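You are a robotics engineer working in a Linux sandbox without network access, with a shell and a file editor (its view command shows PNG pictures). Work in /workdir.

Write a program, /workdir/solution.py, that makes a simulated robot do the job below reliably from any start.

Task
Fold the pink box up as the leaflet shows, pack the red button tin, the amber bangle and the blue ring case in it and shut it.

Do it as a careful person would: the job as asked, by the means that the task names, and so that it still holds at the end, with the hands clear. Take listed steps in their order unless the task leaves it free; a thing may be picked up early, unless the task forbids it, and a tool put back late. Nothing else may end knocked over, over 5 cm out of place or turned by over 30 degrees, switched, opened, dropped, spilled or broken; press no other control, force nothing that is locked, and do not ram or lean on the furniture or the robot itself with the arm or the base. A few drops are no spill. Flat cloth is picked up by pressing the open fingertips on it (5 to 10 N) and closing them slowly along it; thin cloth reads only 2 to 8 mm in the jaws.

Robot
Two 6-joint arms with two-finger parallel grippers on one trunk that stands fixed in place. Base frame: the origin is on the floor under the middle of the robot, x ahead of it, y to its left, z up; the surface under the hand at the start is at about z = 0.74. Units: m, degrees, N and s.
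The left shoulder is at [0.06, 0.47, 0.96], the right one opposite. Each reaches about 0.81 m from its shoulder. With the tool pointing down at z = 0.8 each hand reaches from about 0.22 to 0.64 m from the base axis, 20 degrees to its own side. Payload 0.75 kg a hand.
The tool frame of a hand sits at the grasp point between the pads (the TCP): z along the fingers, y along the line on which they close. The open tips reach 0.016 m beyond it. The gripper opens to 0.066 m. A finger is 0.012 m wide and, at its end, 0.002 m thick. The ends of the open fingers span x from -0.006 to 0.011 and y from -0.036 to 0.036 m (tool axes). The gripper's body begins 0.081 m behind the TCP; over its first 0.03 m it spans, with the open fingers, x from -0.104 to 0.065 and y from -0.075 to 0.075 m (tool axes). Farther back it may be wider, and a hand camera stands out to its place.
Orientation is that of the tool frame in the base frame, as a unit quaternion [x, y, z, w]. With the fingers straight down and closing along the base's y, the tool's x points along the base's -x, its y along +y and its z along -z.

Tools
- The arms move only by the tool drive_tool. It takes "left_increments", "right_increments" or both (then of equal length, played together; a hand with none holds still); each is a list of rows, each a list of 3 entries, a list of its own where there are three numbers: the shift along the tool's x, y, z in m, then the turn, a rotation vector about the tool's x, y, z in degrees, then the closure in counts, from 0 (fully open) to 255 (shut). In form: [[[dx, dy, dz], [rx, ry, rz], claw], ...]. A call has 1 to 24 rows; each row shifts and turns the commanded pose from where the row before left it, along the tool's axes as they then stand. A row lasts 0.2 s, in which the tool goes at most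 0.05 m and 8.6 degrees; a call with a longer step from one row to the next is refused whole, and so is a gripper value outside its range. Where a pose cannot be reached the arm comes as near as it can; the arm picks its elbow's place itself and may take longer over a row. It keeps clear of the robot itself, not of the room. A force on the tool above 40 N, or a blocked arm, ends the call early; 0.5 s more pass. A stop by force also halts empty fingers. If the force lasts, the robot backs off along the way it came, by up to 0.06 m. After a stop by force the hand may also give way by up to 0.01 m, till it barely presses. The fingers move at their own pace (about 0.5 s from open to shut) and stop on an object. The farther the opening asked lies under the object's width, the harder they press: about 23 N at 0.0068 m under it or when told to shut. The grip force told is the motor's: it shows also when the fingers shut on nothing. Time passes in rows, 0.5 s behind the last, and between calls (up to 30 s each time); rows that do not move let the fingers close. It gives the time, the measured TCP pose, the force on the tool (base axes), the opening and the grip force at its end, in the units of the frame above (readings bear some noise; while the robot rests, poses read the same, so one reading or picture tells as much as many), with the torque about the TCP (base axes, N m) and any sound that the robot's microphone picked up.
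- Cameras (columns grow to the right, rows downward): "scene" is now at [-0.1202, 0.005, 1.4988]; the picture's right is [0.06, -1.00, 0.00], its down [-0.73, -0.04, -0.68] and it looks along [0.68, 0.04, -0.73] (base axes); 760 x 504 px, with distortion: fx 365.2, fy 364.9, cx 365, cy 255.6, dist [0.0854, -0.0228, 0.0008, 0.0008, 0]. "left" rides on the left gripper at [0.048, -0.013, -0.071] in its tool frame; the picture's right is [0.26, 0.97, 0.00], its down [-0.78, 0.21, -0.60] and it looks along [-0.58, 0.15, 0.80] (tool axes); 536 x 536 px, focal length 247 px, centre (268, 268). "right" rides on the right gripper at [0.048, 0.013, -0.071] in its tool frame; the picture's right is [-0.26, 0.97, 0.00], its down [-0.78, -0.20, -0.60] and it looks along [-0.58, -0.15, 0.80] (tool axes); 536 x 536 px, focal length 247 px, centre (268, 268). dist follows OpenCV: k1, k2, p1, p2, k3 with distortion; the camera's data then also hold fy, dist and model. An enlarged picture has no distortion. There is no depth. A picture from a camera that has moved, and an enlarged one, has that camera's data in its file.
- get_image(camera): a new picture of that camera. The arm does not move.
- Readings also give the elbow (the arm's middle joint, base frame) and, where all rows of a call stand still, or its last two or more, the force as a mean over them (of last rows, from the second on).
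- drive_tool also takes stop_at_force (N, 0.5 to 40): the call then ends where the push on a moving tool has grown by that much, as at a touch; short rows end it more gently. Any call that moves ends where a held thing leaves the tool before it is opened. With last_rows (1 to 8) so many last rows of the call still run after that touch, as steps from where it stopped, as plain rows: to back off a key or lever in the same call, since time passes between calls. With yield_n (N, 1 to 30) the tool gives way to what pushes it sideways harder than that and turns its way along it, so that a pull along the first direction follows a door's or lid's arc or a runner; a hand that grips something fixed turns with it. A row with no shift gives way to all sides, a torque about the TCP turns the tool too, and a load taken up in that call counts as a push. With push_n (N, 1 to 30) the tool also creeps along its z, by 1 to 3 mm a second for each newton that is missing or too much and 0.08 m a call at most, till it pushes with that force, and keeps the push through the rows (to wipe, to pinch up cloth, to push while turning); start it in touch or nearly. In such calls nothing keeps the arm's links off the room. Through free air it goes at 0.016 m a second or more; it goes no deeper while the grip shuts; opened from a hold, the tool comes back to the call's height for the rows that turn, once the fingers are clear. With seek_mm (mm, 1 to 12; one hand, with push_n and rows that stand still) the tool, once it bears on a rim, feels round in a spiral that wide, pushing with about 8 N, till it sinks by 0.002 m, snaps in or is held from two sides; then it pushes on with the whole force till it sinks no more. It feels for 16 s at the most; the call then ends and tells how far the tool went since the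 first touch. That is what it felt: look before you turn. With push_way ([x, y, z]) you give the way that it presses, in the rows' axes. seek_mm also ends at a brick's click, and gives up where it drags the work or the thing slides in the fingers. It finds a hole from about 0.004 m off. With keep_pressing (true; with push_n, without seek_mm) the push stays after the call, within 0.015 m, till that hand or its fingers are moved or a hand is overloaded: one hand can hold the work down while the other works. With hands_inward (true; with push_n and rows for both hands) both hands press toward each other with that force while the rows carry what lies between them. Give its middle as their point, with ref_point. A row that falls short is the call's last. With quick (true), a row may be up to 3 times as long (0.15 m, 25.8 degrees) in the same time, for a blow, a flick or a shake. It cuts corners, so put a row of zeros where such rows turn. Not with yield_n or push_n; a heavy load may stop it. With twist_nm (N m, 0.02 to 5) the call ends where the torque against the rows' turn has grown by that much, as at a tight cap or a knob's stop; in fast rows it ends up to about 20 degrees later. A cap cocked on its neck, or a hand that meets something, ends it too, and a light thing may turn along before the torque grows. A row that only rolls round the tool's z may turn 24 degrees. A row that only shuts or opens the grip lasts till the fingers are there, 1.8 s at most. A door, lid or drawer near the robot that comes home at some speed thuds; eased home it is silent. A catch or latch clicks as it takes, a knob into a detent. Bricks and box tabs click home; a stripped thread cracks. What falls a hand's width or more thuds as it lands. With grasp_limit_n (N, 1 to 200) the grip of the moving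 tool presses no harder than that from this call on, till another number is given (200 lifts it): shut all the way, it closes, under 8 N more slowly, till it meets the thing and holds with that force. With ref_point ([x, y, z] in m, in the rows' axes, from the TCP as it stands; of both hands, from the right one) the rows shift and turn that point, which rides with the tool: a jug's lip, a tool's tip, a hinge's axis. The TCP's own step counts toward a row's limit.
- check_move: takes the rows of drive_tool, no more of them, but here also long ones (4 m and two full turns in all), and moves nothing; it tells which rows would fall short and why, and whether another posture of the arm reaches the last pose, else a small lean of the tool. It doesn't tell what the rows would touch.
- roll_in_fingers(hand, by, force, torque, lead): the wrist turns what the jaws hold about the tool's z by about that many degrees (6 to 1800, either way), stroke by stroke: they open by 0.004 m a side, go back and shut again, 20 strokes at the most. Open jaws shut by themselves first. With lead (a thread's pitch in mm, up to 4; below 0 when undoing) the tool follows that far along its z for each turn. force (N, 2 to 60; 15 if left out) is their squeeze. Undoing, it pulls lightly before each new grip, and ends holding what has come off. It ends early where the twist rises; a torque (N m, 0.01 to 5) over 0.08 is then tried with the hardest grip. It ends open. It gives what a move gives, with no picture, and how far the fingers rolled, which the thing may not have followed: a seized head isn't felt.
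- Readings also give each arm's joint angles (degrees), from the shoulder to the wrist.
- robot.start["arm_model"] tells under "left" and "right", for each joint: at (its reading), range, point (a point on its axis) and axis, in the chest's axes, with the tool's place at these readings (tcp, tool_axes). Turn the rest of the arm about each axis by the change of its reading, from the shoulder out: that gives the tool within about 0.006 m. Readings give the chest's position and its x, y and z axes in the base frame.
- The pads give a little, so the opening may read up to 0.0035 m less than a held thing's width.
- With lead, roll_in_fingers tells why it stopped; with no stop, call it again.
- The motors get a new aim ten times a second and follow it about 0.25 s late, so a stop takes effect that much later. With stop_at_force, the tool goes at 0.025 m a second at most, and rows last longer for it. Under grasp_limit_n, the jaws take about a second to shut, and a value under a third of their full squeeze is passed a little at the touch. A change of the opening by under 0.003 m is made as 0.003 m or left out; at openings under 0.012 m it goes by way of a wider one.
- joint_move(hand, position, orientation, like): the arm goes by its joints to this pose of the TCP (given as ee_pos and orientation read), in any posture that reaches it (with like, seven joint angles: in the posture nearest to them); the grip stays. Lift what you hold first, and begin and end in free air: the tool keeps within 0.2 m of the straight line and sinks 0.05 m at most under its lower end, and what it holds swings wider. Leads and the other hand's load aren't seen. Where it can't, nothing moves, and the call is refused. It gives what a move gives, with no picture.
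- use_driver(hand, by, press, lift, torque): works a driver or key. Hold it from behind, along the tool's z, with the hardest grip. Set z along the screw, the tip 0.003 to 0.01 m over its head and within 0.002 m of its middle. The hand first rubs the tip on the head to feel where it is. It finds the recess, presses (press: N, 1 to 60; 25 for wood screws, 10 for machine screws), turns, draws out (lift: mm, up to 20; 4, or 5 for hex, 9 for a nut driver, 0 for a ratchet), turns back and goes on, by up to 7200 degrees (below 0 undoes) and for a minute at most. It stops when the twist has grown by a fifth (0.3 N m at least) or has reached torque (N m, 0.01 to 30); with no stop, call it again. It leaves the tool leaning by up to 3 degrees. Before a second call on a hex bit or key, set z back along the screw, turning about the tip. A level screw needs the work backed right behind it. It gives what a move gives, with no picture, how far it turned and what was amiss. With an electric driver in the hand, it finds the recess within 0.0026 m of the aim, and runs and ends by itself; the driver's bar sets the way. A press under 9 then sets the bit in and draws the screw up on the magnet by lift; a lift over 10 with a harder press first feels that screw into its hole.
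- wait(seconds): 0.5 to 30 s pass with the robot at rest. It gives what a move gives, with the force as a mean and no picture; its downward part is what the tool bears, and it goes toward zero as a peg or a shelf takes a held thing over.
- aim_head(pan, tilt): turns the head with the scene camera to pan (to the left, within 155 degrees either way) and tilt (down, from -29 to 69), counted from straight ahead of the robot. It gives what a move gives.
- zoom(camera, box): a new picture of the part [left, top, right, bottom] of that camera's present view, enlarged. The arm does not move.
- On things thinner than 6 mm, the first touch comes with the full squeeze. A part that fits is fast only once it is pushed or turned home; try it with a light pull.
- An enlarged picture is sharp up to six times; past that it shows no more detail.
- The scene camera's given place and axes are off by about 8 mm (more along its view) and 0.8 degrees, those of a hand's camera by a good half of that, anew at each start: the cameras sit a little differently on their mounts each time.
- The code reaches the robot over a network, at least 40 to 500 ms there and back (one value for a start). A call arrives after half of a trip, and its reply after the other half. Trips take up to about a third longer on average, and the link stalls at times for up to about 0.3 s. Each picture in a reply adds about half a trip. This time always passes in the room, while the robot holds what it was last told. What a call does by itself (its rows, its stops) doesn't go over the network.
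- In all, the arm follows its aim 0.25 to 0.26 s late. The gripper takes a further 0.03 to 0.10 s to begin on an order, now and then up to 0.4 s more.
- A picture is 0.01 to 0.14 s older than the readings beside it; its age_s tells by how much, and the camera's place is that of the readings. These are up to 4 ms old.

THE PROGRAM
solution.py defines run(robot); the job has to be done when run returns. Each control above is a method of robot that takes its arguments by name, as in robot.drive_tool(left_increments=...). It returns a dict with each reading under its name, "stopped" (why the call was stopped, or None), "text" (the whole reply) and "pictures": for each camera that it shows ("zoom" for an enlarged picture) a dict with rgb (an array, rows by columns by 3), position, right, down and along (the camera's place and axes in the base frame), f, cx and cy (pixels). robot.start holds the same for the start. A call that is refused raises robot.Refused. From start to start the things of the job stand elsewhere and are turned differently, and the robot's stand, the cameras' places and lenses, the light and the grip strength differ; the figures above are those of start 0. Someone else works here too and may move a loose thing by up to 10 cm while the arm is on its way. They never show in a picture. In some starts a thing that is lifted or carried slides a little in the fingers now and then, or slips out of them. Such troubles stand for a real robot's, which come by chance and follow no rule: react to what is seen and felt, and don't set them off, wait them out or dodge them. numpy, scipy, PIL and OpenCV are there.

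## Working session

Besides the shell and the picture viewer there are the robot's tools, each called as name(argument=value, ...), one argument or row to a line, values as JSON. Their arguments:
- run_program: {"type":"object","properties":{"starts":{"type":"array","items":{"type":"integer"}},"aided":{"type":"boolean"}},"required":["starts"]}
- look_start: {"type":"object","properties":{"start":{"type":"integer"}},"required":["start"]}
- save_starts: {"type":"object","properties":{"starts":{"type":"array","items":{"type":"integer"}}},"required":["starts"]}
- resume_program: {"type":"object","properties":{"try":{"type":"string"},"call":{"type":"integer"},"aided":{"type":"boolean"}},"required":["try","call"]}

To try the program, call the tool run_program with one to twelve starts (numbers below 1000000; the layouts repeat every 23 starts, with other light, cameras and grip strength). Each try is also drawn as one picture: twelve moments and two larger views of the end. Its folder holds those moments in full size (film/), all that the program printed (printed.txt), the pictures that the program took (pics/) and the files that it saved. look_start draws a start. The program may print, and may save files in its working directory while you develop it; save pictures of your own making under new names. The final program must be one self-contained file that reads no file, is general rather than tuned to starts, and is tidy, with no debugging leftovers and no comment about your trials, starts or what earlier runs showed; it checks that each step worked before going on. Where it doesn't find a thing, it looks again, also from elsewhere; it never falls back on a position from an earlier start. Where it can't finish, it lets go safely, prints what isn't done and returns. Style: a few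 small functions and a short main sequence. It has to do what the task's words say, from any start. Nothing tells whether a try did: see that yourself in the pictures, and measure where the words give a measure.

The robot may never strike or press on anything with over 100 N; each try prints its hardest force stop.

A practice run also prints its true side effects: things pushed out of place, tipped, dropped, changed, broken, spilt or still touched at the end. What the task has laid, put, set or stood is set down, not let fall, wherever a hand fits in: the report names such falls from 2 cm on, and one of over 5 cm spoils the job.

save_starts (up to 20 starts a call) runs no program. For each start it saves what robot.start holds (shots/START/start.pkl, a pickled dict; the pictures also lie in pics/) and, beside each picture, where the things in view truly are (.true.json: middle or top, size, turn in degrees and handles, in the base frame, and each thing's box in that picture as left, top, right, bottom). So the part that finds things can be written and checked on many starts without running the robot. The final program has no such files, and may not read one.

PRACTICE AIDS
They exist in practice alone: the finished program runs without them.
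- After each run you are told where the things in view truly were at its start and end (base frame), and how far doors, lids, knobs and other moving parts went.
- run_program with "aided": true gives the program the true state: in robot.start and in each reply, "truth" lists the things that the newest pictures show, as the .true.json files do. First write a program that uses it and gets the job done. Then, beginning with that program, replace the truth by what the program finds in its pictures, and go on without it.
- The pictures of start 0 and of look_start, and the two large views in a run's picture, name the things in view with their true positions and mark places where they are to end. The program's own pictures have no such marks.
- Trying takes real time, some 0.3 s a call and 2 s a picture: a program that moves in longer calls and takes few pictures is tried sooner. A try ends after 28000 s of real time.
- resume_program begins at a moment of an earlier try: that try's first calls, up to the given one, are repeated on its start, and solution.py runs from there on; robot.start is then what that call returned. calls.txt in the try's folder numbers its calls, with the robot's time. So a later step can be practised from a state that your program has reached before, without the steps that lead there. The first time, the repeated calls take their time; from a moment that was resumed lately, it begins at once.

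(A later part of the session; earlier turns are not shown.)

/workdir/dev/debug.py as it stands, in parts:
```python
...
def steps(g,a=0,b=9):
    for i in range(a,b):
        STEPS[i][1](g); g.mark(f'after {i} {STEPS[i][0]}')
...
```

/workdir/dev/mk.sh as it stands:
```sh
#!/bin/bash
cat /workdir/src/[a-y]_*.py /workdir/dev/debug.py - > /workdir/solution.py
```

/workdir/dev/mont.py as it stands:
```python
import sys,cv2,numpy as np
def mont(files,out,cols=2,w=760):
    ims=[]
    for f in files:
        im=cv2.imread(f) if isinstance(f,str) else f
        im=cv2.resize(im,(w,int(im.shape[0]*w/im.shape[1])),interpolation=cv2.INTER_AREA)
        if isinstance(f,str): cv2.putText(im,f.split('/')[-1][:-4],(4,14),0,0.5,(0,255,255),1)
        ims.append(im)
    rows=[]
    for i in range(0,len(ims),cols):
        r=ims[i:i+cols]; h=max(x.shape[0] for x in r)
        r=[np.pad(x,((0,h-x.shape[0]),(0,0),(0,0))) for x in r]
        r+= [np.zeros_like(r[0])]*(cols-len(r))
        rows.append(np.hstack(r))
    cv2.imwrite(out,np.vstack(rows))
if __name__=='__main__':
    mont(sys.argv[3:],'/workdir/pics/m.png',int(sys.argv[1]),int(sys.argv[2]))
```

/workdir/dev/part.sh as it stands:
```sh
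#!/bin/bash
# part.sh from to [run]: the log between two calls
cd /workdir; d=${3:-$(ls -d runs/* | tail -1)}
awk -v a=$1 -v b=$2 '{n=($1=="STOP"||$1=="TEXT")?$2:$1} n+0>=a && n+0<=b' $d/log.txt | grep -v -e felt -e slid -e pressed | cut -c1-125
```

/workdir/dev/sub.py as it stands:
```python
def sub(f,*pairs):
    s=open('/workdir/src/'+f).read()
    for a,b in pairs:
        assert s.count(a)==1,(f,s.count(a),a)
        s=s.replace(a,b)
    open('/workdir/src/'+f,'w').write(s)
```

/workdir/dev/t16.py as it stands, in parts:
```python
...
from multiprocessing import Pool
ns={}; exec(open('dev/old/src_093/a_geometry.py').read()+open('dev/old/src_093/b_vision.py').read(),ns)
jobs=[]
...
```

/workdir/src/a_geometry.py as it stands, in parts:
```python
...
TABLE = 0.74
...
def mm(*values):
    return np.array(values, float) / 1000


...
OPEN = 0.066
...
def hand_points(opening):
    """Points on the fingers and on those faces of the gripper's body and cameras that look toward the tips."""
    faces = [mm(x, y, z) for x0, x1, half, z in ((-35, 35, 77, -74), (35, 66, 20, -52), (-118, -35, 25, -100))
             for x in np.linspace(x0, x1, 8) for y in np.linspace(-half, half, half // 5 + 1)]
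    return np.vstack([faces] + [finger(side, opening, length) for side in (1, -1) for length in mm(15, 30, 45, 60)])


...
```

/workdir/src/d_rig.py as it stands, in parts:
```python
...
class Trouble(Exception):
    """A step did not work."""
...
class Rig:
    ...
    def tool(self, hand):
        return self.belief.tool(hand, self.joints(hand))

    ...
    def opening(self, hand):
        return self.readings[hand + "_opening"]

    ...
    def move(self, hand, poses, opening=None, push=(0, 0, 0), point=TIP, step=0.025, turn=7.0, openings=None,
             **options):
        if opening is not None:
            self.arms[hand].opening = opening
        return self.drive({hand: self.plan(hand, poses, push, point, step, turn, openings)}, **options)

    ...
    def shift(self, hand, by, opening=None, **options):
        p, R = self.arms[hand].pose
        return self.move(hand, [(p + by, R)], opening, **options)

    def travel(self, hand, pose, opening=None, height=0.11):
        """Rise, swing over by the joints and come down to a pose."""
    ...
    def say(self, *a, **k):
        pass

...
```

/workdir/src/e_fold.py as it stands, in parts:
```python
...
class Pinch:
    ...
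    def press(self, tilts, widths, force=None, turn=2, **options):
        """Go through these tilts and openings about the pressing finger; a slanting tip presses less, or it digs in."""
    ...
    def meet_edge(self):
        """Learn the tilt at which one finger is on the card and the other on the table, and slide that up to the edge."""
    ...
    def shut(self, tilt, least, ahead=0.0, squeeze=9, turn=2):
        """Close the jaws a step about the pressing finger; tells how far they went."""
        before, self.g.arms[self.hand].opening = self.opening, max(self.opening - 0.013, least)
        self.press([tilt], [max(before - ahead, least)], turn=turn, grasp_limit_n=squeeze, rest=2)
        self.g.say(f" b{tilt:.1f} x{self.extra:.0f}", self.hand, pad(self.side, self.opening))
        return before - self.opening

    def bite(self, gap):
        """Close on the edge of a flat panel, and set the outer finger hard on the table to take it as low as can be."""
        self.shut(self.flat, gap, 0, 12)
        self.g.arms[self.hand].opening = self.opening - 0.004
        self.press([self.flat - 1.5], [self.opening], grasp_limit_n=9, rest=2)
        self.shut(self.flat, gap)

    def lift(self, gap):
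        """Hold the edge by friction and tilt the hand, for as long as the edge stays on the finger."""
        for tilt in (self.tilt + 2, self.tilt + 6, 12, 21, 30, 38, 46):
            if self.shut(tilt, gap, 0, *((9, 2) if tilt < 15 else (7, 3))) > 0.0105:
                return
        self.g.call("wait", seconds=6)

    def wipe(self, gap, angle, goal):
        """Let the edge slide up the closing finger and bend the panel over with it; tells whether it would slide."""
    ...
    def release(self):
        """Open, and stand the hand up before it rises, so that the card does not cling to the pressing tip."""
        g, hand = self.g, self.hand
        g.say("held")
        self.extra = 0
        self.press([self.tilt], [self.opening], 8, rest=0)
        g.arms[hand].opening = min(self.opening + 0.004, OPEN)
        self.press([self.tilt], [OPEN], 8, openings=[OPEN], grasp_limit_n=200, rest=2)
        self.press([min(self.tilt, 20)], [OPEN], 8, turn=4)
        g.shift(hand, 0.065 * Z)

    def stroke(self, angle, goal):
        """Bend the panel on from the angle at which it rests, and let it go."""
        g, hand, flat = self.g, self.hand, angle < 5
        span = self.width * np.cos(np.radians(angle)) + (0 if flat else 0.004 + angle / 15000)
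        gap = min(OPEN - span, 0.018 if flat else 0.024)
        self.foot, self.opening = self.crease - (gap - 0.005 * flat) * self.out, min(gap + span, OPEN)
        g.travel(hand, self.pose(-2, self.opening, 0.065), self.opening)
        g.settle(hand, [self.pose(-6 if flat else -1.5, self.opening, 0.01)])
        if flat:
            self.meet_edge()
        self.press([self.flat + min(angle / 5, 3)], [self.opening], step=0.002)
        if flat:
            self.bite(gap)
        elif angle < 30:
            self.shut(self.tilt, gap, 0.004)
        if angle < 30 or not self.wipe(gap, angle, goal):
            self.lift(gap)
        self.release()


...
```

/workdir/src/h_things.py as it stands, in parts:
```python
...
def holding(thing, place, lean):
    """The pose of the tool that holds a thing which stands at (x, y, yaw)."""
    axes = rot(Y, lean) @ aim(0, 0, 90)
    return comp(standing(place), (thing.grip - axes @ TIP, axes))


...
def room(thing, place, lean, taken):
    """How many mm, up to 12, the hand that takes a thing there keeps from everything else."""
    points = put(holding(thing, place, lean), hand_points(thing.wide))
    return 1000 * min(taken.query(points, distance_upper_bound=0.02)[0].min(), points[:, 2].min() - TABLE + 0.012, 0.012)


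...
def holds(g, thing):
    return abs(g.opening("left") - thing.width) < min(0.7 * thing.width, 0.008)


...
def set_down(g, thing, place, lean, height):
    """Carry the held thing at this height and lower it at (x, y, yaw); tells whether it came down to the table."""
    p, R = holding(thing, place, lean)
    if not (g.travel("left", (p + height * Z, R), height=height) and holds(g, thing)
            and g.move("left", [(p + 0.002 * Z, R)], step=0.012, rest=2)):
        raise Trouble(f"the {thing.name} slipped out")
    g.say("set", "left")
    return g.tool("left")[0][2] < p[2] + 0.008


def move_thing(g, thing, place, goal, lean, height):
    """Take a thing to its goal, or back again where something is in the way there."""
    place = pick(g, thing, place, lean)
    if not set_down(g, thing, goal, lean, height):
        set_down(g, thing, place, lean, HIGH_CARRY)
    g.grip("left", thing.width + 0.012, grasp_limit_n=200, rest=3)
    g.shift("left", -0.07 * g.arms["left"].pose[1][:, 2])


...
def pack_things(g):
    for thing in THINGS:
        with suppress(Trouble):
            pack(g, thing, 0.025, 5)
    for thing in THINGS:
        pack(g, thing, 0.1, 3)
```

```bash
cd /workdir && cat src/b_vision.py; cat dev/t20.py dev/env.py dev/sub.py
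```

```text
# ---------------------------------------------------------------- pictures


class Picture:
    """One camera picture, with how pink and how bright each pixel is."""

    def __init__(self, data):
        self.data = data
        self.pose = (np.array(data["position"], float),
                     frame(data["along"], np.array(data["down"], float)))
        self.rgb = cv2.GaussianBlur(data["rgb"].astype(np.float32), (0, 0), 0.9)
        r, g, b = cv2.split(self.rgb)
        self.light = (r + g + b) / 3
        self.pink = np.where((r > g) & (b > 0.8 * g), (r + b - 2 * g) / (self.light + 12), 0).astype(np.float32)

    def colours(self):
        """Hue, saturation and brightness, with the table's grey taken as white."""
        top, low = self.rgb.max(2), self.rgb.min(2)
        grey = (top - low < 0.2 * top) & (self.pink < 0.12) & (top > 0.5 * np.percentile(top, 90))
        return cv2.split(cv2.cvtColor(self.rgb / np.median(self.rgb[grey], 0), cv2.COLOR_RGB2HSV))

    def table_point(self, camera, pixel, height):
        c = self.data
        ray = camera[1] @ [(pixel[0] + 0.5 - c["cx"]) / c["f"], (pixel[1] + 0.5 - c["cy"]) / c["f"], 1]
        return camera[0] + ray * (TABLE + height - camera[0][2]) / min(ray[2], -0.01)

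    def project(self, camera, points):
        c, d = self.data, (points - camera[0]) @ camera[1]
        x, y = (d[..., i] / np.maximum(d[..., 2], 0.01) for i in (0, 1))
        if c.get("dist") is not None:
            k1, k2, p1, p2, k3 = c["dist"]
            r2 = np.minimum(x * x + y * y, 2.5)
            g = 1 + k1 * r2 + k2 * r2**2 + k3 * r2**3
            x, y = x * g + 2 * p1 * x * y + p2 * (r2 + 2 * x * x), y * g + p1 * (r2 + 2 * y * y) + 2 * p2 * x * y
        return np.stack([c["f"] * x + c["cx"] - 0.5, c.get("fy", c["f"]) * y + c["cy"] - 0.5], -1)

    def silhouette(self, camera, angles):
        mask = np.zeros(self.light.shape, np.uint8)
        for name, pose in panel_poses(angles).items():
            outline = put(pose, PANELS[name][3])
            if ((outline - camera[0]) @ camera[1][:, 2]).max() > 0.01:
                corners = np.clip(self.project(camera, outline), -8000, 8000)
                cv2.fillPoly(mask, [np.round(corners * 4).astype(np.int32)], 1, shift=2)
        return mask

    def levels(self, mask):
        """How pink the card and its surroundings are, and the light below which a pixel is the robot."""
        card = (mask > 0) & (self.pink > 0.2)
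        if card.sum() < 200:
            return 0.35, 0.0, 50.0
        light = np.median(self.light[card])
        rest = (mask == 0) & (self.light > 0.45 * light) & (self.pink < 0.2)
        return np.median(self.pink[card]), np.median(self.pink[rest]) if rest.any() else 0.0, 0.36 * light


def sample(image, pixels):
    p = pixels.astype(np.float32).reshape(len(pixels), -1, 2)
    return cv2.remap(image, p[..., 0], p[..., 1], cv2.INTER_LINEAR).reshape(pixels.shape[:-1])


def card_edges(picture, camera, angles, reach):
    """For each panel: its rim points on the silhouette, the card's edge seen next to them and the normals."""
    mask = picture.silhouette(camera, angles)
    card, rest, dark = picture.levels(mask)
    level, steps, found = (card + rest) / 2, np.arange(-reach - 5.0, reach + 6), {}
    for name, pose in panel_poses(angles).items():
        points, ways = RIMS[name]
        face = np.sign((camera[0] - put(pose, points[0])) @ pose[1][:, 2])
        points = points + 0.0009 * face * Z
        p = picture.project(camera, put(pose, points))
        d = picture.project(camera, put(pose, points + 1e-4 * ways)) - p
        n = face * np.stack([-d[:, 1], d[:, 0]], 1) / (np.linalg.norm(d, axis=1, keepdims=True) + 1e-12)
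        ok = (p > 3).all(1) & (p < np.array(mask.shape[::-1]) - 4).all(1)
        ok &= (put(pose, points) - camera[0]) @ camera[1][:, 2] > 0.02
        ok &= ~sample(mask, p[:, None] + np.array([3, 6, 10])[:, None] * n[:, None]).any(1)
        if not ok.any():
            continue
        points, p, n = points[ok], p[ok], n[ok]
        lines = p[:, None] + steps[:, None] * n[:, None]
        pink, light, i = sample(picture.pink, lines), sample(picture.light, lines), np.arange(5, len(steps) - 6)
        on = pink > level
        edge = on[:, i - 4] & on[:, i - 2] & on[:, i] & ~on[:, i + 1] & ~on[:, i + 3] & ~on[:, i + 5]
        edge &= (light[:, i - 3] > dark) & (light[:, i + 5] > dark) & (pink[:, i - 3] < card + 0.35)
        rows = np.flatnonzero(edge.any(1))
        if len(rows):
            j = i[np.where(edge[rows], abs(steps[i] + 0.5), 1e9).argmin(1)]
            shift = steps[j] + (pink[rows, j] - level) / (pink[rows, j] - pink[rows, j + 1])
            found[name] = points[rows], p[rows] + shift[:, None] * n[rows], n[rows]
    return found


def fit_card(picture, camera, angles, covariance, reaches):
    """Fit the camera's pose in the box frame and the fold angles: their change, its covariance, the points that agree."""
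    prior, y = np.linalg.inv(covariance), np.zeros(len(covariance))

    def state(y):
        return nudge(camera, y), {name: angles[name] + np.degrees(a) for name, a in zip(CREASES, y[6:])}

    def misfit(y):
        at, folds = state(y)
        poses = panel_poses(folds)
        return np.concatenate([[]] + [((picture.project(at, put(poses[name], points)) - seen) * n).sum(1)
                                      for name, (points, seen, n) in found.items()])

    for reach in reaches:
        found, spread = card_edges(picture, *state(y), reach), max(0.5, reach / 4)
        e = misfit(y)
        J = np.stack([(misfit(y + d) - e) / 1e-5 for d in 1e-5 * np.eye(len(y))], 1)
        for _ in range(3):
            weight = 1 / (1 + (e / spread) ** 2) / (3 * spread) ** 2
            information = J.T @ (J * weight[:, None]) + prior
            y = y - np.linalg.solve(information, J.T @ (weight * e) + prior @ y)
            e = misfit(y)
    return y, np.linalg.inv(information), int((abs(e) < 1.5).sum())


CELL = 0.004
PLAN = np.stack(np.meshgrid(np.arange(0.1, 0.9, CELL), np.arange(-0.7, 0.7, CELL), [TABLE], indexing="ij"), -1)[:, :, 0]


def find_card(picture, camera, angles, place, spread):
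    """Search the table for the outline of the box, turned within `spread` degrees: its score and (x, y, yaw)."""
    evidence = np.where(picture.pink > 0.17, 1.0, np.where(picture.light > 0.55 * np.median(picture.light), -1, 0))
    seen, eye, near, found = sample(evidence, picture.project(camera, PLAN)), camera[0], place[:2], []
    for yaw in place[2] + np.radians(np.arange(-spread, spread, 3)):
        shape = np.zeros((171, 171))
        for name, pose in panel_poses(angles).items():
            rays = put(comp(standing([*near, yaw]), pose), PANELS[name][3]) - eye
            cells = (eye[:2] + rays[:, :2] * (TABLE - eye[2]) / rays[:, 2:] - near) / CELL + 85
            cv2.fillPoly(shape, [np.round(cells[:, ::-1]).astype(np.int32)], 1)
        score = cv2.filter2D(seen, -1, shape, borderType=cv2.BORDER_CONSTANT)
        found.append((score.max(), *PLAN[np.unravel_index(score.argmax(), score.shape)][:2], yaw))
    return max(found)


def find_folds(picture, camera, angles, choices):
    """Among some angles of some folds, those that best explain the card's outline and the cut edges seen on it."""
    card, rest, dark = picture.levels(picture.silhouette(camera, angles))
    scale = picture.data["f"] / np.linalg.norm(camera[0])
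    pink = np.clip((picture.pink - rest) / (card - rest), 0, 1).astype(np.float32)
    size = 2 * int(0.002 * scale) + 3
    filled = cv2.morphologyEx(pink, cv2.MORPH_CLOSE, np.ones((size, size)))
    robot = cv2.morphologyEx((picture.light < dark) * (pink < 0.9) * 1.0, cv2.MORPH_OPEN, np.ones((size, size)))
    area, lines = (2 * filled - 1) * (1 - robot), cv2.GaussianBlur(filled - pink, (0, 0), 0.0007 * scale)

    def score(choice):
        folds = {**angles, **choice}
        poses = panel_poses(folds)
        cuts = np.vstack([put(poses[panel], CUTS[panel]) for panel in CUTS])
        cuts = picture.project(camera, cuts[~hidden(camera[0], cuts, poses)])
        return area[picture.silhouette(camera, folds) > 0].sum() + 2e-5 * scale**2 * sample(lines, cuts).sum()

    return max((dict(zip(choices, values)) for values in product(*choices.values())), key=score)


def card_match(picture, camera, angles):
    """The share of the card that is seen where it should be, and the share of what is seen that strays beyond."""
    mask = picture.silhouette(camera, angles)
    card, rest, dark = picture.levels(mask)
    pink = (picture.pink > (card + rest) / 2) & (picture.light > dark)
    patches = cv2.connectedComponents(cv2.erode(pink.astype(np.uint8), np.ones((3, 3))))[1]
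    joined = np.isin(patches, patches[mask > 0]) & (patches > 0)
    strays = joined & (cv2.dilate(mask, np.ones((9, 9))) == 0)
    return (pink & (mask > 0)).sum() / max(mask.sum(), 1), strays.sum() / max(joined.sum(), 1)


def disc(size):
    return cv2.getStructuringElement(cv2.MORPH_ELLIPSE, (size | 1, size | 1))


def outlines(tinted, colour, thing, scale):
    """The convex outlines of the patches of a thing's hue, at several saturations and joined across several gaps."""
    fringe, found = int(thing.fringe * scale) | 1, {}
    for least in thing.colours:
        mask = cv2.medianBlur((tinted & (colour > least)).astype(np.uint8), 3)
        mask = cv2.morphologyEx(mask, cv2.MORPH_CLOSE, disc(fringe // 2)) & (tinted | (colour < 0.45))
        mask = cv2.morphologyEx(mask, cv2.MORPH_OPEN, disc(fringe))
        for gap in (scale * mm(5, 14, 26)).astype(int) | 1:
            patches = cv2.connectedComponents(cv2.dilate(mask, np.ones((gap, gap))))[1] * mask
            for patch in np.flatnonzero(np.bincount(patches.ravel())[1:] > 40) + 1:
                hull = cv2.convexHull(np.argwhere(patches.T == patch).astype(np.int32))[:, 0]
                found[hull.tobytes()] = hull
    return found.values()


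def contrast(colour, hull):
    """How much the saturation drops across an outline."""
    def along(size):
        return sample(colour, hull.mean(0) + size * (hull - hull.mean(0)))

    return np.median(np.maximum(along(0.93), along(0.75)) - along(1.13))


def find_thing(picture, camera, thing):
    """Where a thing stands, as (x, y, yaw, height), from the outline of its colour; None if no outline fits it."""
    def misfit(x):
        corners = picture.project(camera, put(standing(x), thing.corners) + x[3] * Z)
        return np.r_[((corners @ ways).max(0) + x[4] - seen) * pixel, x[3] / 3, x[4] * pixel / 2, x[2] / 1e5] * 1000

    hue, colour, light = picture.colours()
    tinted = ((hue - thing.hues[0]) % 360 < thing.hues[1] - thing.hues[0]) & (light > 0.22)
    scale = picture.data["f"] * abs(camera[1][2, 2]) / (camera[0][2] - TABLE)
    ways, fits = np.array([rot(Z, a)[:2, 0] for a in range(0, 360, 10)]).T, []
    for hull in outlines(tinted, colour, thing, scale):
        middle = picture.table_point(camera, hull.mean(0), 0.01)
        pixel, seen = (middle - camera[0]) @ camera[1][:, 2] / picture.data["f"], (hull @ ways).max(0)
        if (0.0008 < cv2.contourArea(hull) * pixel**2 < 0.006 and np.linalg.norm(middle - shoulder("left")) < 0.8
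                and contrast(colour, hull) > thing.contrast):
            fits += [least_squares(misfit, [*middle[:2], yaw, 0, 0], loss="soft_l1", x_scale=mm(1, 1, 50, 1, 1000))
                     for yaw in (0, 0.5, 1)[:3 if thing.square else 1]]
    best = min(fits, key=lambda fit: fit.cost, default=None)
    return best.x[:4] if best and best.cost < 70 else None


def finger_edges(picture, camera, reach):
    """The open fingers' outline in a hand camera: rows of two corners and a pixel seen between them."""
    rows, steps = [], np.arange(-reach - 3.0, reach + 4)
    for corners in (finger(1), finger(-1)):
        p = picture.project(camera, corners)
        hull = cv2.convexHull(p.astype(np.float32), returnPoints=False)[:, 0]
        for a, b in zip(hull, np.roll(hull, -1)):
            length = np.linalg.norm(p[b] - p[a])
            if min(a, b) > 3 or length < 8:
                continue
            d = (p[b] - p[a]) / length
            n = np.array([d[1], -d[0]]) * np.sign((p[a] - p.mean(0)) @ [d[1], -d[0]])
            starts = p[a] + np.arange(3, length - 2, 3)[:, None] * d
            for start, v in zip(starts, sample(picture.light, starts[:, None] + steps[:, None] * n)):
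                j = ((v[2:] - v[:-2]) / (v[2:] + v[:-2] + 20))[2:-2].argmax() + 3
                if v[j + 3] > 1.6 * v[j - 3] + 10:
                    at = np.interp((v[j - 3] + v[j + 3]) / 2, np.maximum.accumulate(v[j - 3:j + 4]), steps[j - 3:j + 4])
                    rows.append((*corners[a], *corners[b], *(start + at * n)))
    return np.array(rows).reshape(-1, 8)


def find_mount(picture, told):
    """Where a hand camera really sits on its tool, from the open fingers that it sees."""
    def misfit(x):
        a = picture.project(nudge(told, x), edges[:, :3])
        d, seen = picture.project(nudge(told, x), edges[:, 3:6]) - a, edges[:, 6:] - a
        e = (d[:, 0] * seen[:, 1] - d[:, 1] * seen[:, 0]) / np.linalg.norm(d, axis=1) / max(reach / 4, 0.5)
        return np.r_[np.sign(e) * np.sqrt(np.log1p(e**2)) / 2, x / mm(3, 3, 7, 4, 4, 4)]

    x = np.zeros(6)
    for reach in (30, 20, 12, 8, 5, 3):
        edges = finger_edges(picture, nudge(told, x), reach)
        x = least_squares(misfit, x, x_scale=0.001, max_nfev=8).x
    return nudge(told, x)


exec(open('/workdir/dev/env.py').read())
import pickle,time
def move_thing(*a): pass
for d,pic in [(d,sorted(glob.glob(d+'/pics/0[23]?_zoom.png'))[0][:-4]) for d in sorted(glob.glob('runs/09[34]_start*')+glob.glob('runs/087*')) if '093_start7' not in d and '093_start8' not in d and '093_start9' not in d and '093_start10' not in d]:
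    st=pickle.load(open(glob.glob(d+'/state_2?.pkl')[0],'rb')); g=Rig.__new__(Rig); g.belief=Belief(); g.belief.__dict__.update(st['belief'])
    g.park=lambda h:None; P=Picture(load(pic)); g.close_up=lambda p:P; g.say=lambda t,*a,**k:print('  ',t) if 'aside' in t else None
    print(d)
    for th in THINGS:
        t=time.time(); pl,taken=spot_thing(g,th); c=choose_grip(th,pl,taken)
        print('  ',th.name[-4:],(pl[:2]*1000).round(),round(np.degrees(c[0][2])),c[1],'ease',round(ease(th,*c)),'room',round(room(th,*c,taken)))
        if pl[1]<0.165 or abs(c[1])>15: put_aside(g,th,pl,taken)
print(time.time()-t)
import os,json,sys,glob;os.chdir('/tmp')
for f in sorted(glob.glob('/workdir/src/[a-y]_*.py'))+['/workdir/dev/debug.py']: exec(compile(open(f).read(),f,'exec'))
os.chdir('/workdir'); sys.path.insert(0,'/workdir/dev')
from mont import mont
def load(f):
    c=json.load(open(f+'.json')); c={k:(np.array(v) if isinstance(v,list) else v) for k,v in c.items()}
    c['rgb']=cv2.imread(f+'.png')[...,::-1].copy(); return c
def body(op=OPEN):
    def box(x0,x1,y0,y1,b0,b1):
        g=np.stack(np.meshgrid(np.linspace(x0,x1,int((x1-x0)/6)+2),np.linspace(y0,y1,int((y1-y0)/6)+2),np.linspace(b0,b1,int((b1-b0)/6)+2)),-1).reshape(-1,3); g[:,2]=16-g[:,2]; return g/1000
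    P={'rail':box(-35,35,-77,77,90,140),'cube':box(30,66,-20,20,68,100),'d405':box(-118,-35,-25,25,120,180),'wrist':box(-35,35,-35,35,140,250)}
    P['fing']=np.vstack([finger(s,op,l)[4:] for s in(1,-1) for l in np.arange(0.001,0.075,0.004)])
    return P
def gap(A,B,oa=0,ob=0):
    from scipy.spatial import cKDTree
    a,b=body(oa),body(ob); r=min((cKDTree(put(A,p)).query(put(B,q))[0].min(),k,l) for k,p in a.items() for l,q in b.items()); return round(r[0]*1000),r[1],r[2]
def cardgap(A,ang,op=0,skip=()):
    from scipy.spatial import cKDTree
    out={}
    for k,T in panel_poses(ang).items():
        if k in skip: continue
        o=PANELS[k][3]; c=o.mean(0); t=cKDTree(put(T,np.vstack([c+(RIMS[k][0]-c)*f for f in np.linspace(0.05,1,12)])))
        for l,q in body(op).items():
            d=t.query(put(A,q))[0].min()*1000
            if d<8: out[short(k)+':'+l]=round(d)
    return out
def sub(f,*pairs):
    s=open('/workdir/src/'+f).read()
    for a,b in pairs:
        assert s.count(a)==1,(f,s.count(a),a)
        s=s.replace(a,b)
    open('/workdir/src/'+f,'w').write(s)
```

```bash
cd /workdir && dev/part.sh 20 70 runs/095_start9; grep -n -i "body" runs/095_start9/calls.txt | cut -c1-400 | head; sed -n 1,3p runs/095_start9/calls.txt | cut -c1-300; grep -l "robot's body" runs/09*/log.txt runs/08*/log.txt
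```

```text
21 looked 347  box[2 2 1]-0 
23 spotted amber bangle [391 111   2   0] err[ 0. -4.] 43 tilt0  box[2 2 1]-0 
23 aside [0.3914 0.1108 0.    ] [0.39 0.19 0.  ] 0 True 272  box[2 2 1]-0 
25 over amber bangle [391 112  -2   0] err[ 0. -3.] 39 tilt0  box[2 2 1]-0 
28 picked  l [ 80.8 312.1   3.6] F[ 0. -2.  7.] op3/24  box[2 2 1]-0 
30 set     l [119.7 381.1   5.4] F[-0.  2.  1.] op3/23  box[2 2 1]-0 
34 spotted amber bangle [389 191  -3   0] err[ 1. -5.] 40 tilt0  box[2 2 1]-0 
35 spotted red button tin [590  18   3   0] err[-1. -5.] 34 tilt0  box[2 2 1]-0 
35 aside [0.59   0.0184 2.618 ] [0.29   0.23   3.1416] 39 True 250  box[2 2 1]-0 
39 over red button tin [591  19  -2  -1] err[ 0. -4.] 29 tilt0  box[2 2 1]-0 
42 picked  l [194.3 106.9   6. ] F[-0.  1.  2.] op50/17  box[2 2 1]-0 
   TEXT 43 left hand out of reach, approached as far as the arm can: row 17 (row 17: the arm would meet the robot's body; sho
   TEXT 44 left hand out of reach, approached as far as the arm can: row 3 (row 3: the arm would meet the robot's body; short
44 set     l [ 68.3 374.8  25.7] F[ 1.  0. -0.] op50/17  box[2 2 1]-0 
   TEXT 45 left hand out of reach, approached as far as the arm can: row 1 (row 1: the arm would meet the robot's body; short
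45 TROUBLE it found no way there; nothing moved  box[2 2 1]-0 
   STOP 46 stopped in row 4 (left hand): the force on the tool passed its limit at 40 N (the readings are from after the 
57 spotted red button tin [378 159   0   0] err[ 2. -5.] 7 tilt0  box[2 2 1]-0 
57 aside [0.3778 0.1591 0.    ] [0.33 0.19 0.  ] 0 True 271  box[2 2 1]-0 
59 over red button tin [378 160   0   0] err[ 2. -4.] 7 tilt0  box[2 2 1]-0 
62 picked  l [ 81.8 336.9   4.3] F[-0. -0.  8.] op50/17  box[2 2 1]-0 
64 set     l [ 54.  386.7   7.2] F[1. 1. 1.] op50/16  box[2 2 1]-0 
68 spotted red button tin [329 189  -6   0] err[ 2. -4.] -0 tilt0  box[2 2 1]-0 
69 spotted blue ring case [585 181  11  -1] err[-2. -7.] -3 tilt0  box[2 2 1]-0 
70 measured 483 0.99 0.000  at[ 477 -171   30]  box[2 2 1]-0 
1 0.9 s joint_move
2 1.8 s joint_move
3 5.2 s drive_tool
runs/093_start10/log.txt
runs/093_start7/log.txt
runs/095_start9/log.txt
runs/087_start1/log.txt
runs/087_start2/log.txt
runs/087_start4/log.txt
```

```bash
cd /workdir && python3 dev/mont.py 4 380 runs/096_start26/pics/679_zoom.png runs/096_start26/pics/682_zoom.png runs/096_start26/pics/685_zoom.png runs/096_start26/pics/688_zoom.png runs/096_start26/pics/678_right.png runs/096_start26/pics/681_right.png runs/096_start26/pics/684_right.png runs/096_start26/pics/687_right.png; dev/part.sh 595 640 runs/095_start26
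```

```text
601 measured 363 0.96 0.000  at[352  -6   0]  box[ 0 -5  1]0 
609 wiped x3 r [ 106.7 -216.5    1.8] F[ 3.  3. 14.] op50/0  box[ 1 -5  1]0 
610 wiped x6 r [  95.6 -217.2   12.3] F[ 6.  4. 18.] op41/0 fW=82 box[ 1 -5  1]0 
611 wiped x3 r [  83.  -217.1   17.5] F[ 2. -1. 22.] op31/0 fW=106 box[ 1 -5  1]0 
612 wiped x0 r [  67.2 -216.5   13.2] F[ 5.  1. 20.] op16/0 fW=141 box[ 1 -5  1]0 
613 wiped x1 r [  62.7 -216.5    8.2] F[ 4.  2. 15.] op9/33 fW=158 box[ 0 -5  1]0 
614 held     box[-1 -5  1]0 
   STOP 616 stopped in row 2 (right hand): the force on the tool passed its limit at 40 N (the readings are from after the
616 TROUBLE an arm met something fW=149 box[-4 -6  2]0 
627 measured 0 0.00 0.000 <fW 110/94> at[352  -6   0] lid=-3.7 fW=94 box[ 129 -370  291]-89 63
629 measured 120 0.72 0.169 <fW 110/94> at[ 776 -645  -85]  box[-295  269  292]-4 63
631 measured 163 0.73 0.176 <front 41/90> <top 35/84> <inner 49/95> <far 108/90> <fW 110/94> <fFE 44/90> <fBE 38/86> <near 62
631 TROUBLE the box is not to be seen as it should be  box[ 129 -370  292]-89 63
632 measured 0 0.00 0.000 <fW 110/94> at[352  -6   0]  box[ 129 -370  293]-89 63
634 measured 119 0.72 0.171 <fW 110/94> at[ 773 -647  -85]  box[-292  271  293]-4 63
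636 measured 163 0.73 0.176 <front 41/90> <top 35/84> <inner 49/95> <far 108/90> <fW 110/94> <fFE 44/90> <fBE 38/86> <near 61
636 TROUBLE the box is not to be seen as it should be  box[ 129 -370  293]-89 63
637 measured 0 0.00 0.000 <fW 110/94> at[352  -6   0]  box[ 129 -370  294]-89 63
639 measured 119 0.73 0.171 <fW 109/94> at[ 779 -648  -86]  box[-298  272  294]-3 63
```

View /workdir/pics/m.png

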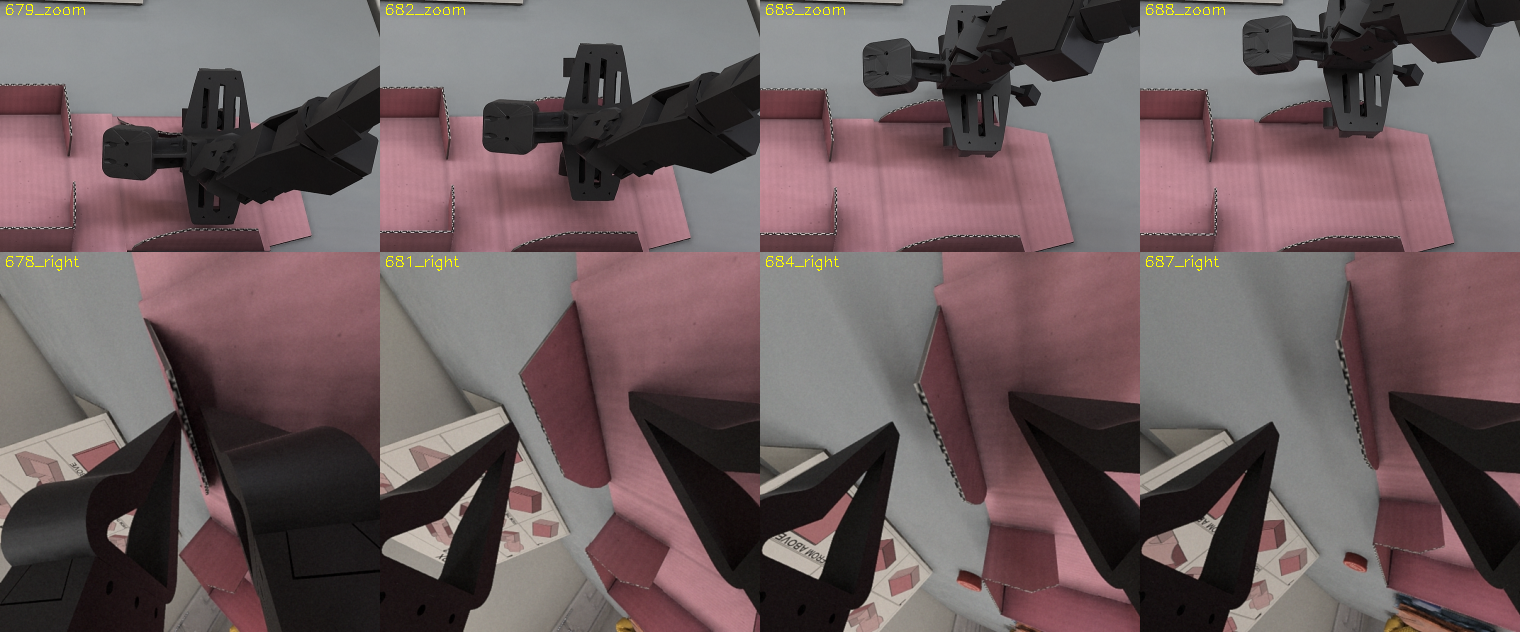

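```bash
cd /workdir && for d in runs/093_start10 runs/093_start7 runs/087_start1 runs/087_start2 runs/087_start4; do echo "## $d"; grep -B2 -A1 "robot's body" $d/log.txt | cut -c1-150 | head -8; done; sed -n '/^def main/,$p' runs/096_start26/solution.py | head -30
```

```text
## runs/093_start10
282 measured 385 0.98 0.000  at[ 395 -148    0]  box[-3 -2  2]-1 
291 measured 345 0.95 0.000  at[ 333 -150    0]  box[-3 -2  1]-0 
   TEXT 293 left hand out of reach, approached as far as the arm can: row 1 (row 1: the arm would meet the robot's body; short by 0.01 m and 1.0 degre
293 hold    l [-58.4 164.7   9.8] F[ 1. -1.  1.] op0/21  box[-3 -2  1]-0 
## runs/093_start7
332 measured 470 0.98 0.000  at[ 383 -150    0]  box[-8 -6  2]-1 
341 measured 393 0.93 0.000  at[ 332 -149    0]  box[-8 -5  1]-0 
   TEXT 343 left hand out of reach, approached as far as the arm can: row 3 (row 3: the arm would meet the robot's body; short by 0.006 m and 1.0 degr
343 hold    l [-59.8 171.3   1.3] F[ 1. -0.  5.] op0/26  box[-8 -5  1]-0 
## runs/087_start1
349 measured 458 0.98 0.000  at[ 383 -152   -1]  box[-1 -2  2]-1 
358 measured 363 0.95 0.000  at[ 332 -151    0]  box[-1 -2  1]-0 
   TEXT 360 left hand out of reach, approached as far as the arm can: row 2 (row 2: the arm would meet the robot's body; short by 0.006 m and 1.0 degr
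360 hold    l [-61.7 172.4   0.7] F[-0. -1.  3.] op0/26  box[-1 -1  1]-0 
## runs/087_start2
350 measured 455 0.98 0.000  at[ 383 -150    0]  box[-4  2  2]-0 
359 measured 365 0.95 0.000  at[ 332 -152    1]  box[-5  1  1]0 
   TEXT 361 left hand out of reach, approached as far as the arm can: row 3 (row 3: the arm would meet the robot's body; short by 0.007 m and 1.0 degr
361 hold    l [-59.6 171.3   1.4] F[1. 1. 7.] op0/22  box[-5  1  1]0 
## runs/087_start4
339 measured 496 0.98 0.000  at[ 394 -145   -1]  box[-1 -1  2]-0 
348 measured 325 0.96 0.000  at[ 334 -150    0]  box[-1  0  1]-0 
   TEXT 350 left hand out of reach, approached as far as the arm can: row 2 (row 2: the arm would meet the robot's body; short by 0.004 m and 0.0 degr
350 hold    l [-61.1 170.7   1.4] F[ 1. -0.  3.] op0/17  box[-1  0  1]-0 
def main(g):
    g.belief.x[Belief.BOX]=[0.352,-0.006,0]
    for n,a in(('near wing',88),('far wing',150)): g.belief.expect(n,a,3)
    for h in HANDS: g.restart(h,read_pose(g.readings,h))
    g.arms['right'].opening=g.opening('right'); g.mark('stuck')
    g.say('stuck','right',pad(1,g.opening('right'))); log(g.tool('right')[1].round(2))
    g.picture('right'); g.snap(mm(60,-214,10),0.06)
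    p=Pinch(g,'right','far wing',-0.214,0.0443,-1); p.tilt=46; p.opening=g.opening('right'); p.foot=g.where('right',pad(1,p.opening))*[1,1,0]
    p.press([46],[OPEN],8,openings=[OPEN],grasp_limit_n=200,rest=2); g.say('open','right',pad(1,g.opening('right')))
    g.picture('right'); g.snap(mm(60,-214,10),0.06)
    p.press([20],[OPEN],8,turn=4); g.say('stood','right',pad(1,g.opening('right')))
    g.picture('right'); g.snap(mm(60,-214,10),0.06)
    g.shift('right',0.02*Z); g.picture('right'); g.snap(mm(60,-214,10),0.06); g.say('rose','right',pad(1,g.opening('right')))
    t=THINGS[1]
    for pl,l in (([0.59,0.019,150],39),([0.53,0.1,165],39),([0.47,0.19,180],39),([0.51,0.19,180],39),([0.53,0.21,180],39),([0.47,0.19,0],-39),([0.47,0.19,180],26),([0.47,0.19,90],39),([0.47,0.19,120],39)):
        pl=np.r_[pl[:2],np.radians(pl[2])]; P=holding(t,pl,l); d=change(g.arms['left'].command,P)
        r=g.robot.check_move(left_increments=[[d[:3].tolist(),np.degrees(d[3:]).tolist(),0]]); log(pl,l,round(ease(t,pl,l)),[k for k in r if k not in g.readings],r['text'][:400])
```

```bash
cd /workdir && cp -r src dev/old/src_096 && python3 - <<'E'
exec(open('dev/sub.py').read())
sub('e_fold.py',
('''        g.say("held")
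        self.extra = 0
        self.press([self.tilt], [self.opening], 8, rest=0)
        g.arms[hand].opening = min(self.opening + 0.004, OPEN)
        self.press([self.tilt], [OPEN], 8, openings=[OPEN], grasp_limit_n=200, rest=2)
        self.press([min(self.tilt, 20)], [OPEN], 8, turn=4)
        g.shift(hand, 0.065 * Z)
''','''        g.say("held")
        for _ in range(3):
            self.extra, self.opening = 0, g.opening(hand)
            with suppress(Trouble):
                self.press([self.tilt], [self.opening], 8, rest=0)
                g.arms[hand].opening = min(self.opening + 0.004, OPEN)
                self.press([self.tilt], [OPEN], 8, openings=[OPEN], grasp_limit_n=200, rest=2)
                self.press([min(self.tilt, 20)], [OPEN], 8, turn=4)
                break
        g.shift(hand, 0.065 * Z)
'''),
('''        if flat:
            self.meet_edge()
        self.press([self.flat + min(angle / 5, 3)], [self.opening], step=0.002)
        if flat:
            self.bite(gap)
        elif angle < 30:
            self.shut(self.tilt, gap, 0.004)
        if angle < 30 or not self.wipe(gap, angle, goal):
            self.lift(gap)
        self.release()
''','''        with suppress(Trouble):
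            if flat:
                self.meet_edge()
            self.press([self.flat + min(angle / 5, 3)], [self.opening], step=0.002)
            if flat:
                self.bite(gap)
            elif angle < 30:
                self.shut(self.tilt, gap, 0.004)
            if angle < 30 or not self.wipe(gap, angle, goal):
                self.lift(gap)
        self.release()
'''))
sub('a_geometry.py',
('''    """Points on the fingers and on those faces of the gripper's body and cameras that look toward the tips."""
    faces = [mm(x, y, z) for x0, x1, half, z in ((-35, 35, 77, -74), (35, 66, 20, -52), (-118, -35, 25, -100))
             for x in np.linspace(x0, x1, 8) for y in np.linspace(-half, half, half // 5 + 1)]
''','''    """Points on the fingers, the gripper's body and its cameras."""
    parts = (-35, 35, 77, -74), (35, 66, 20, -52), (-118, -35, 25, -100), (-118, -35, 25, -164)
    faces = [mm(x, y, z) for x0, x1, half, z in parts
             for x in np.linspace(x0, x1, 8) for y in np.linspace(-half, half, half // 5 + 1)]
'''))
sub('h_things.py',
('''    return 1000 * min(taken.query(points, distance_upper_bound=0.02)[0].min(), points[:, 2].min() - TABLE + 0.012, 0.012)
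''','''    trunk = np.maximum(points[:, 0] - 0.175, points[:, 2] - 0.84).min()
    things = taken.query(points, distance_upper_bound=0.02)[0].min()
    return 1000 * min(things, trunk, points[:, 2].min() - TABLE + 0.012, 0.012)
'''))
E
sed -i "s#glob.glob('runs/09\[34\]_start\*')+glob.glob('runs/087\*')#glob.glob('runs/09[345]_start*')#" dev/t20.py; python3 dev/t20.py 2>&1 | cut -c1-110
```

```text
runs/093_start0
   ngle [485. 150.] 0 0 ease 8 room 12
   aside [0.4853 0.1504 0.    ] [0.49 0.19 0.  ] 0 True 273
    tin [333.  89.] 0 0 ease 8 room 12
   aside [0.3326 0.089  0.    ] [0.51 0.25 0.  ] 0 True 261
   case [351. 225.] 292 0 ease 8 room 12
runs/093_start11
   ngle [628. 322.] 30 0 ease 8 room 12
    tin [272. 166.] 0 0 ease 8 room 12
   case [351. 338.] -1 0 ease 8 room 12
runs/093_start5
   ngle [566. 276.] 0 0 ease 8 room 12
    tin [450. 257.] 0 0 ease 8 room 12
   case [594. 187.] 310 -13 ease 8 room 12
runs/093_start6
   ngle [293. 302.] 0 0 ease 8 room 12
    tin [510. 298.] 0 0 ease 8 room 12
   case [397. 321.] -40 0 ease 8 room 12
runs/094_start10
   ngle [543. 180.] 0 0 ease 8 room 12
    tin [311. 133.] 0 0 ease 8 room 12
   aside [0.3113 0.1328 0.    ] [0.31 0.19 0.  ] 0 True 273
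   case [418. 180.] -23 0 ease 8 room 12
runs/094_start7
   ngle [606. 217.] 60 0 ease 8 room 12
    tin [486. 187.] 0 0 ease 8 room 12
   case [328. 163.] -2 0 ease 8 room 12
   aside [ 0.3282  0.1631 -0.0413] [ 0.33    0.19   -0.0413] 0 True 274
runs/094_start8
   ngle [488.  84.] 330 0 ease 8 room 12
   aside [0.4877 0.0839 5.7596] [0.55   0.33   5.7596] 0 True 254
    tin [470. 166.] 0 0 ease 8 room 12
   case [335.  43.] 32 0 ease 8 room 12
   aside [0.3354 0.0428 0.5541] [0.33   0.19   1.0777] 0 True 250
runs/094_start9
   ngle [391. 111.] 0 0 ease 8 room 12
   aside [0.3913 0.1111 0.    ] [0.39 0.19 0.  ] 0 True 272
    tin [590.  19.] 150 39 ease 8 room 12
   aside [0.5901 0.0192 2.618 ] [0.47   0.19   3.1416] 39 True 262
   case [585. 182.] 11 -13 ease 8 room 12
runs/095_start23
   ngle [488. 151.] 0 0 ease 8 room 12
   aside [0.4877 0.1511 0.    ] [0.49 0.19 0.  ] 0 True 273
    tin [335.  90.] 0 0 ease 8 room 12
   aside [0.3346 0.0899 0.    ] [0.51 0.25 0.  ] 0 True 262
   case [353. 226.] 293 0 ease 8 room 12
runs/095_start24
   ngle [471. 140.] 30 0 ease 8 room 12
   aside [0.4713 0.1398 0.5236] [0.53   0.31   0.5236] 0 True 266
    tin [306. 262.] 0 0 ease 8 room 12
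   case [473. 230.] -40 0 ease 8 room 12
runs/095_start25
   ngle [574. 204.] 0 0 ease 8 room 12
    tin [365. 229.] 0 0 ease 8 room 12
   case [441. 222.] 7 0 ease 8 room 12
runs/095_start26
   ngle [285. 199.] 0 0 ease 8 room 12
    tin [505. 168.] 0 0 ease 8 room 12
   case [372. 272.] -19 0 ease 8 room 12
runs/095_start27
   ngle [571.  64.] 0 -26 ease 8 room 12
   aside [0.5713 0.0636 0.    ] [0.51 0.19 0.  ] -26 True 267
    tin [415. 145.] 0 0 ease 8 room 12
   aside [0.4151 0.1446 0.    ] [0.43 0.19 0.  ] 0 True 273
   case [323. 210.] -6 0 ease 8 room 12
runs/095_start28
   ngle [563. 276.] 0 0 ease 8 room 12
    tin [448. 257.] 0 0 ease 8 room 12
   case [593. 187.] 312 -13 ease 8 room 12
runs/095_start29
   ngle [294. 305.] 0 0 ease 8 room 12
    tin [511. 300.] 0 0 ease 8 room 12
   case [398. 322.] -41 0 ease 8 room 12
runs/095_start9
   ngle [391. 111.] 0 0 ease 8 room 12
   aside [0.3914 0.1108 0.    ] [0.39 0.19 0.  ] 0 True 272
    tin [590.  18.] 150 39 ease 8 room 12
   aside [0.5901 0.0185 2.618 ] [0.47   0.19   3.1416] 39 True 262
   case [585. 181.] 11 -13 ease 8 room 12
0.1415245532989502
```

```bash
cd /workdir && python3 - <<'E'
exec(open('dev/sub.py').read())
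sub('h_things.py',
('''    """Carry the held thing at this height and lower it at (x, y, yaw); tells whether it came down to the table."""
    p, R = holding(thing, place, lean)
    if not (g.travel("left", (p + height * Z, R), height=height) and holds(g, thing)
            and g.move("left", [(p + 0.002 * Z, R)], step=0.012, rest=2)):
        raise Trouble(f"the {thing.name} slipped out")
    g.say("set", "left")
    return g.tool("left")[0][2] < p[2] + 0.008
''','''    """Carry the held thing at this height and lower it at (x, y, yaw); tells whether it came down to the table."""
    p, R = holding(thing, place, lean)
    with suppress(Trouble, g.robot.Refused):
        if g.travel("left", (p + height * Z, R), height=height) and holds(g, thing):
            g.move("left", [(p + 0.002 * Z, R)], step=0.012, rest=2)
    g.say("set", "left")
    return g.tool("left")[0][2] < p[2] + 0.008
'''),
('''    if not set_down(g, thing, goal, lean, height):
''','''    if not set_down(g, thing, goal, lean, height) and holds(g, thing):
'''))
E
dev/mk.sh <<'E'
def main(g): steps(g)
E
```

```text
(no output)
```

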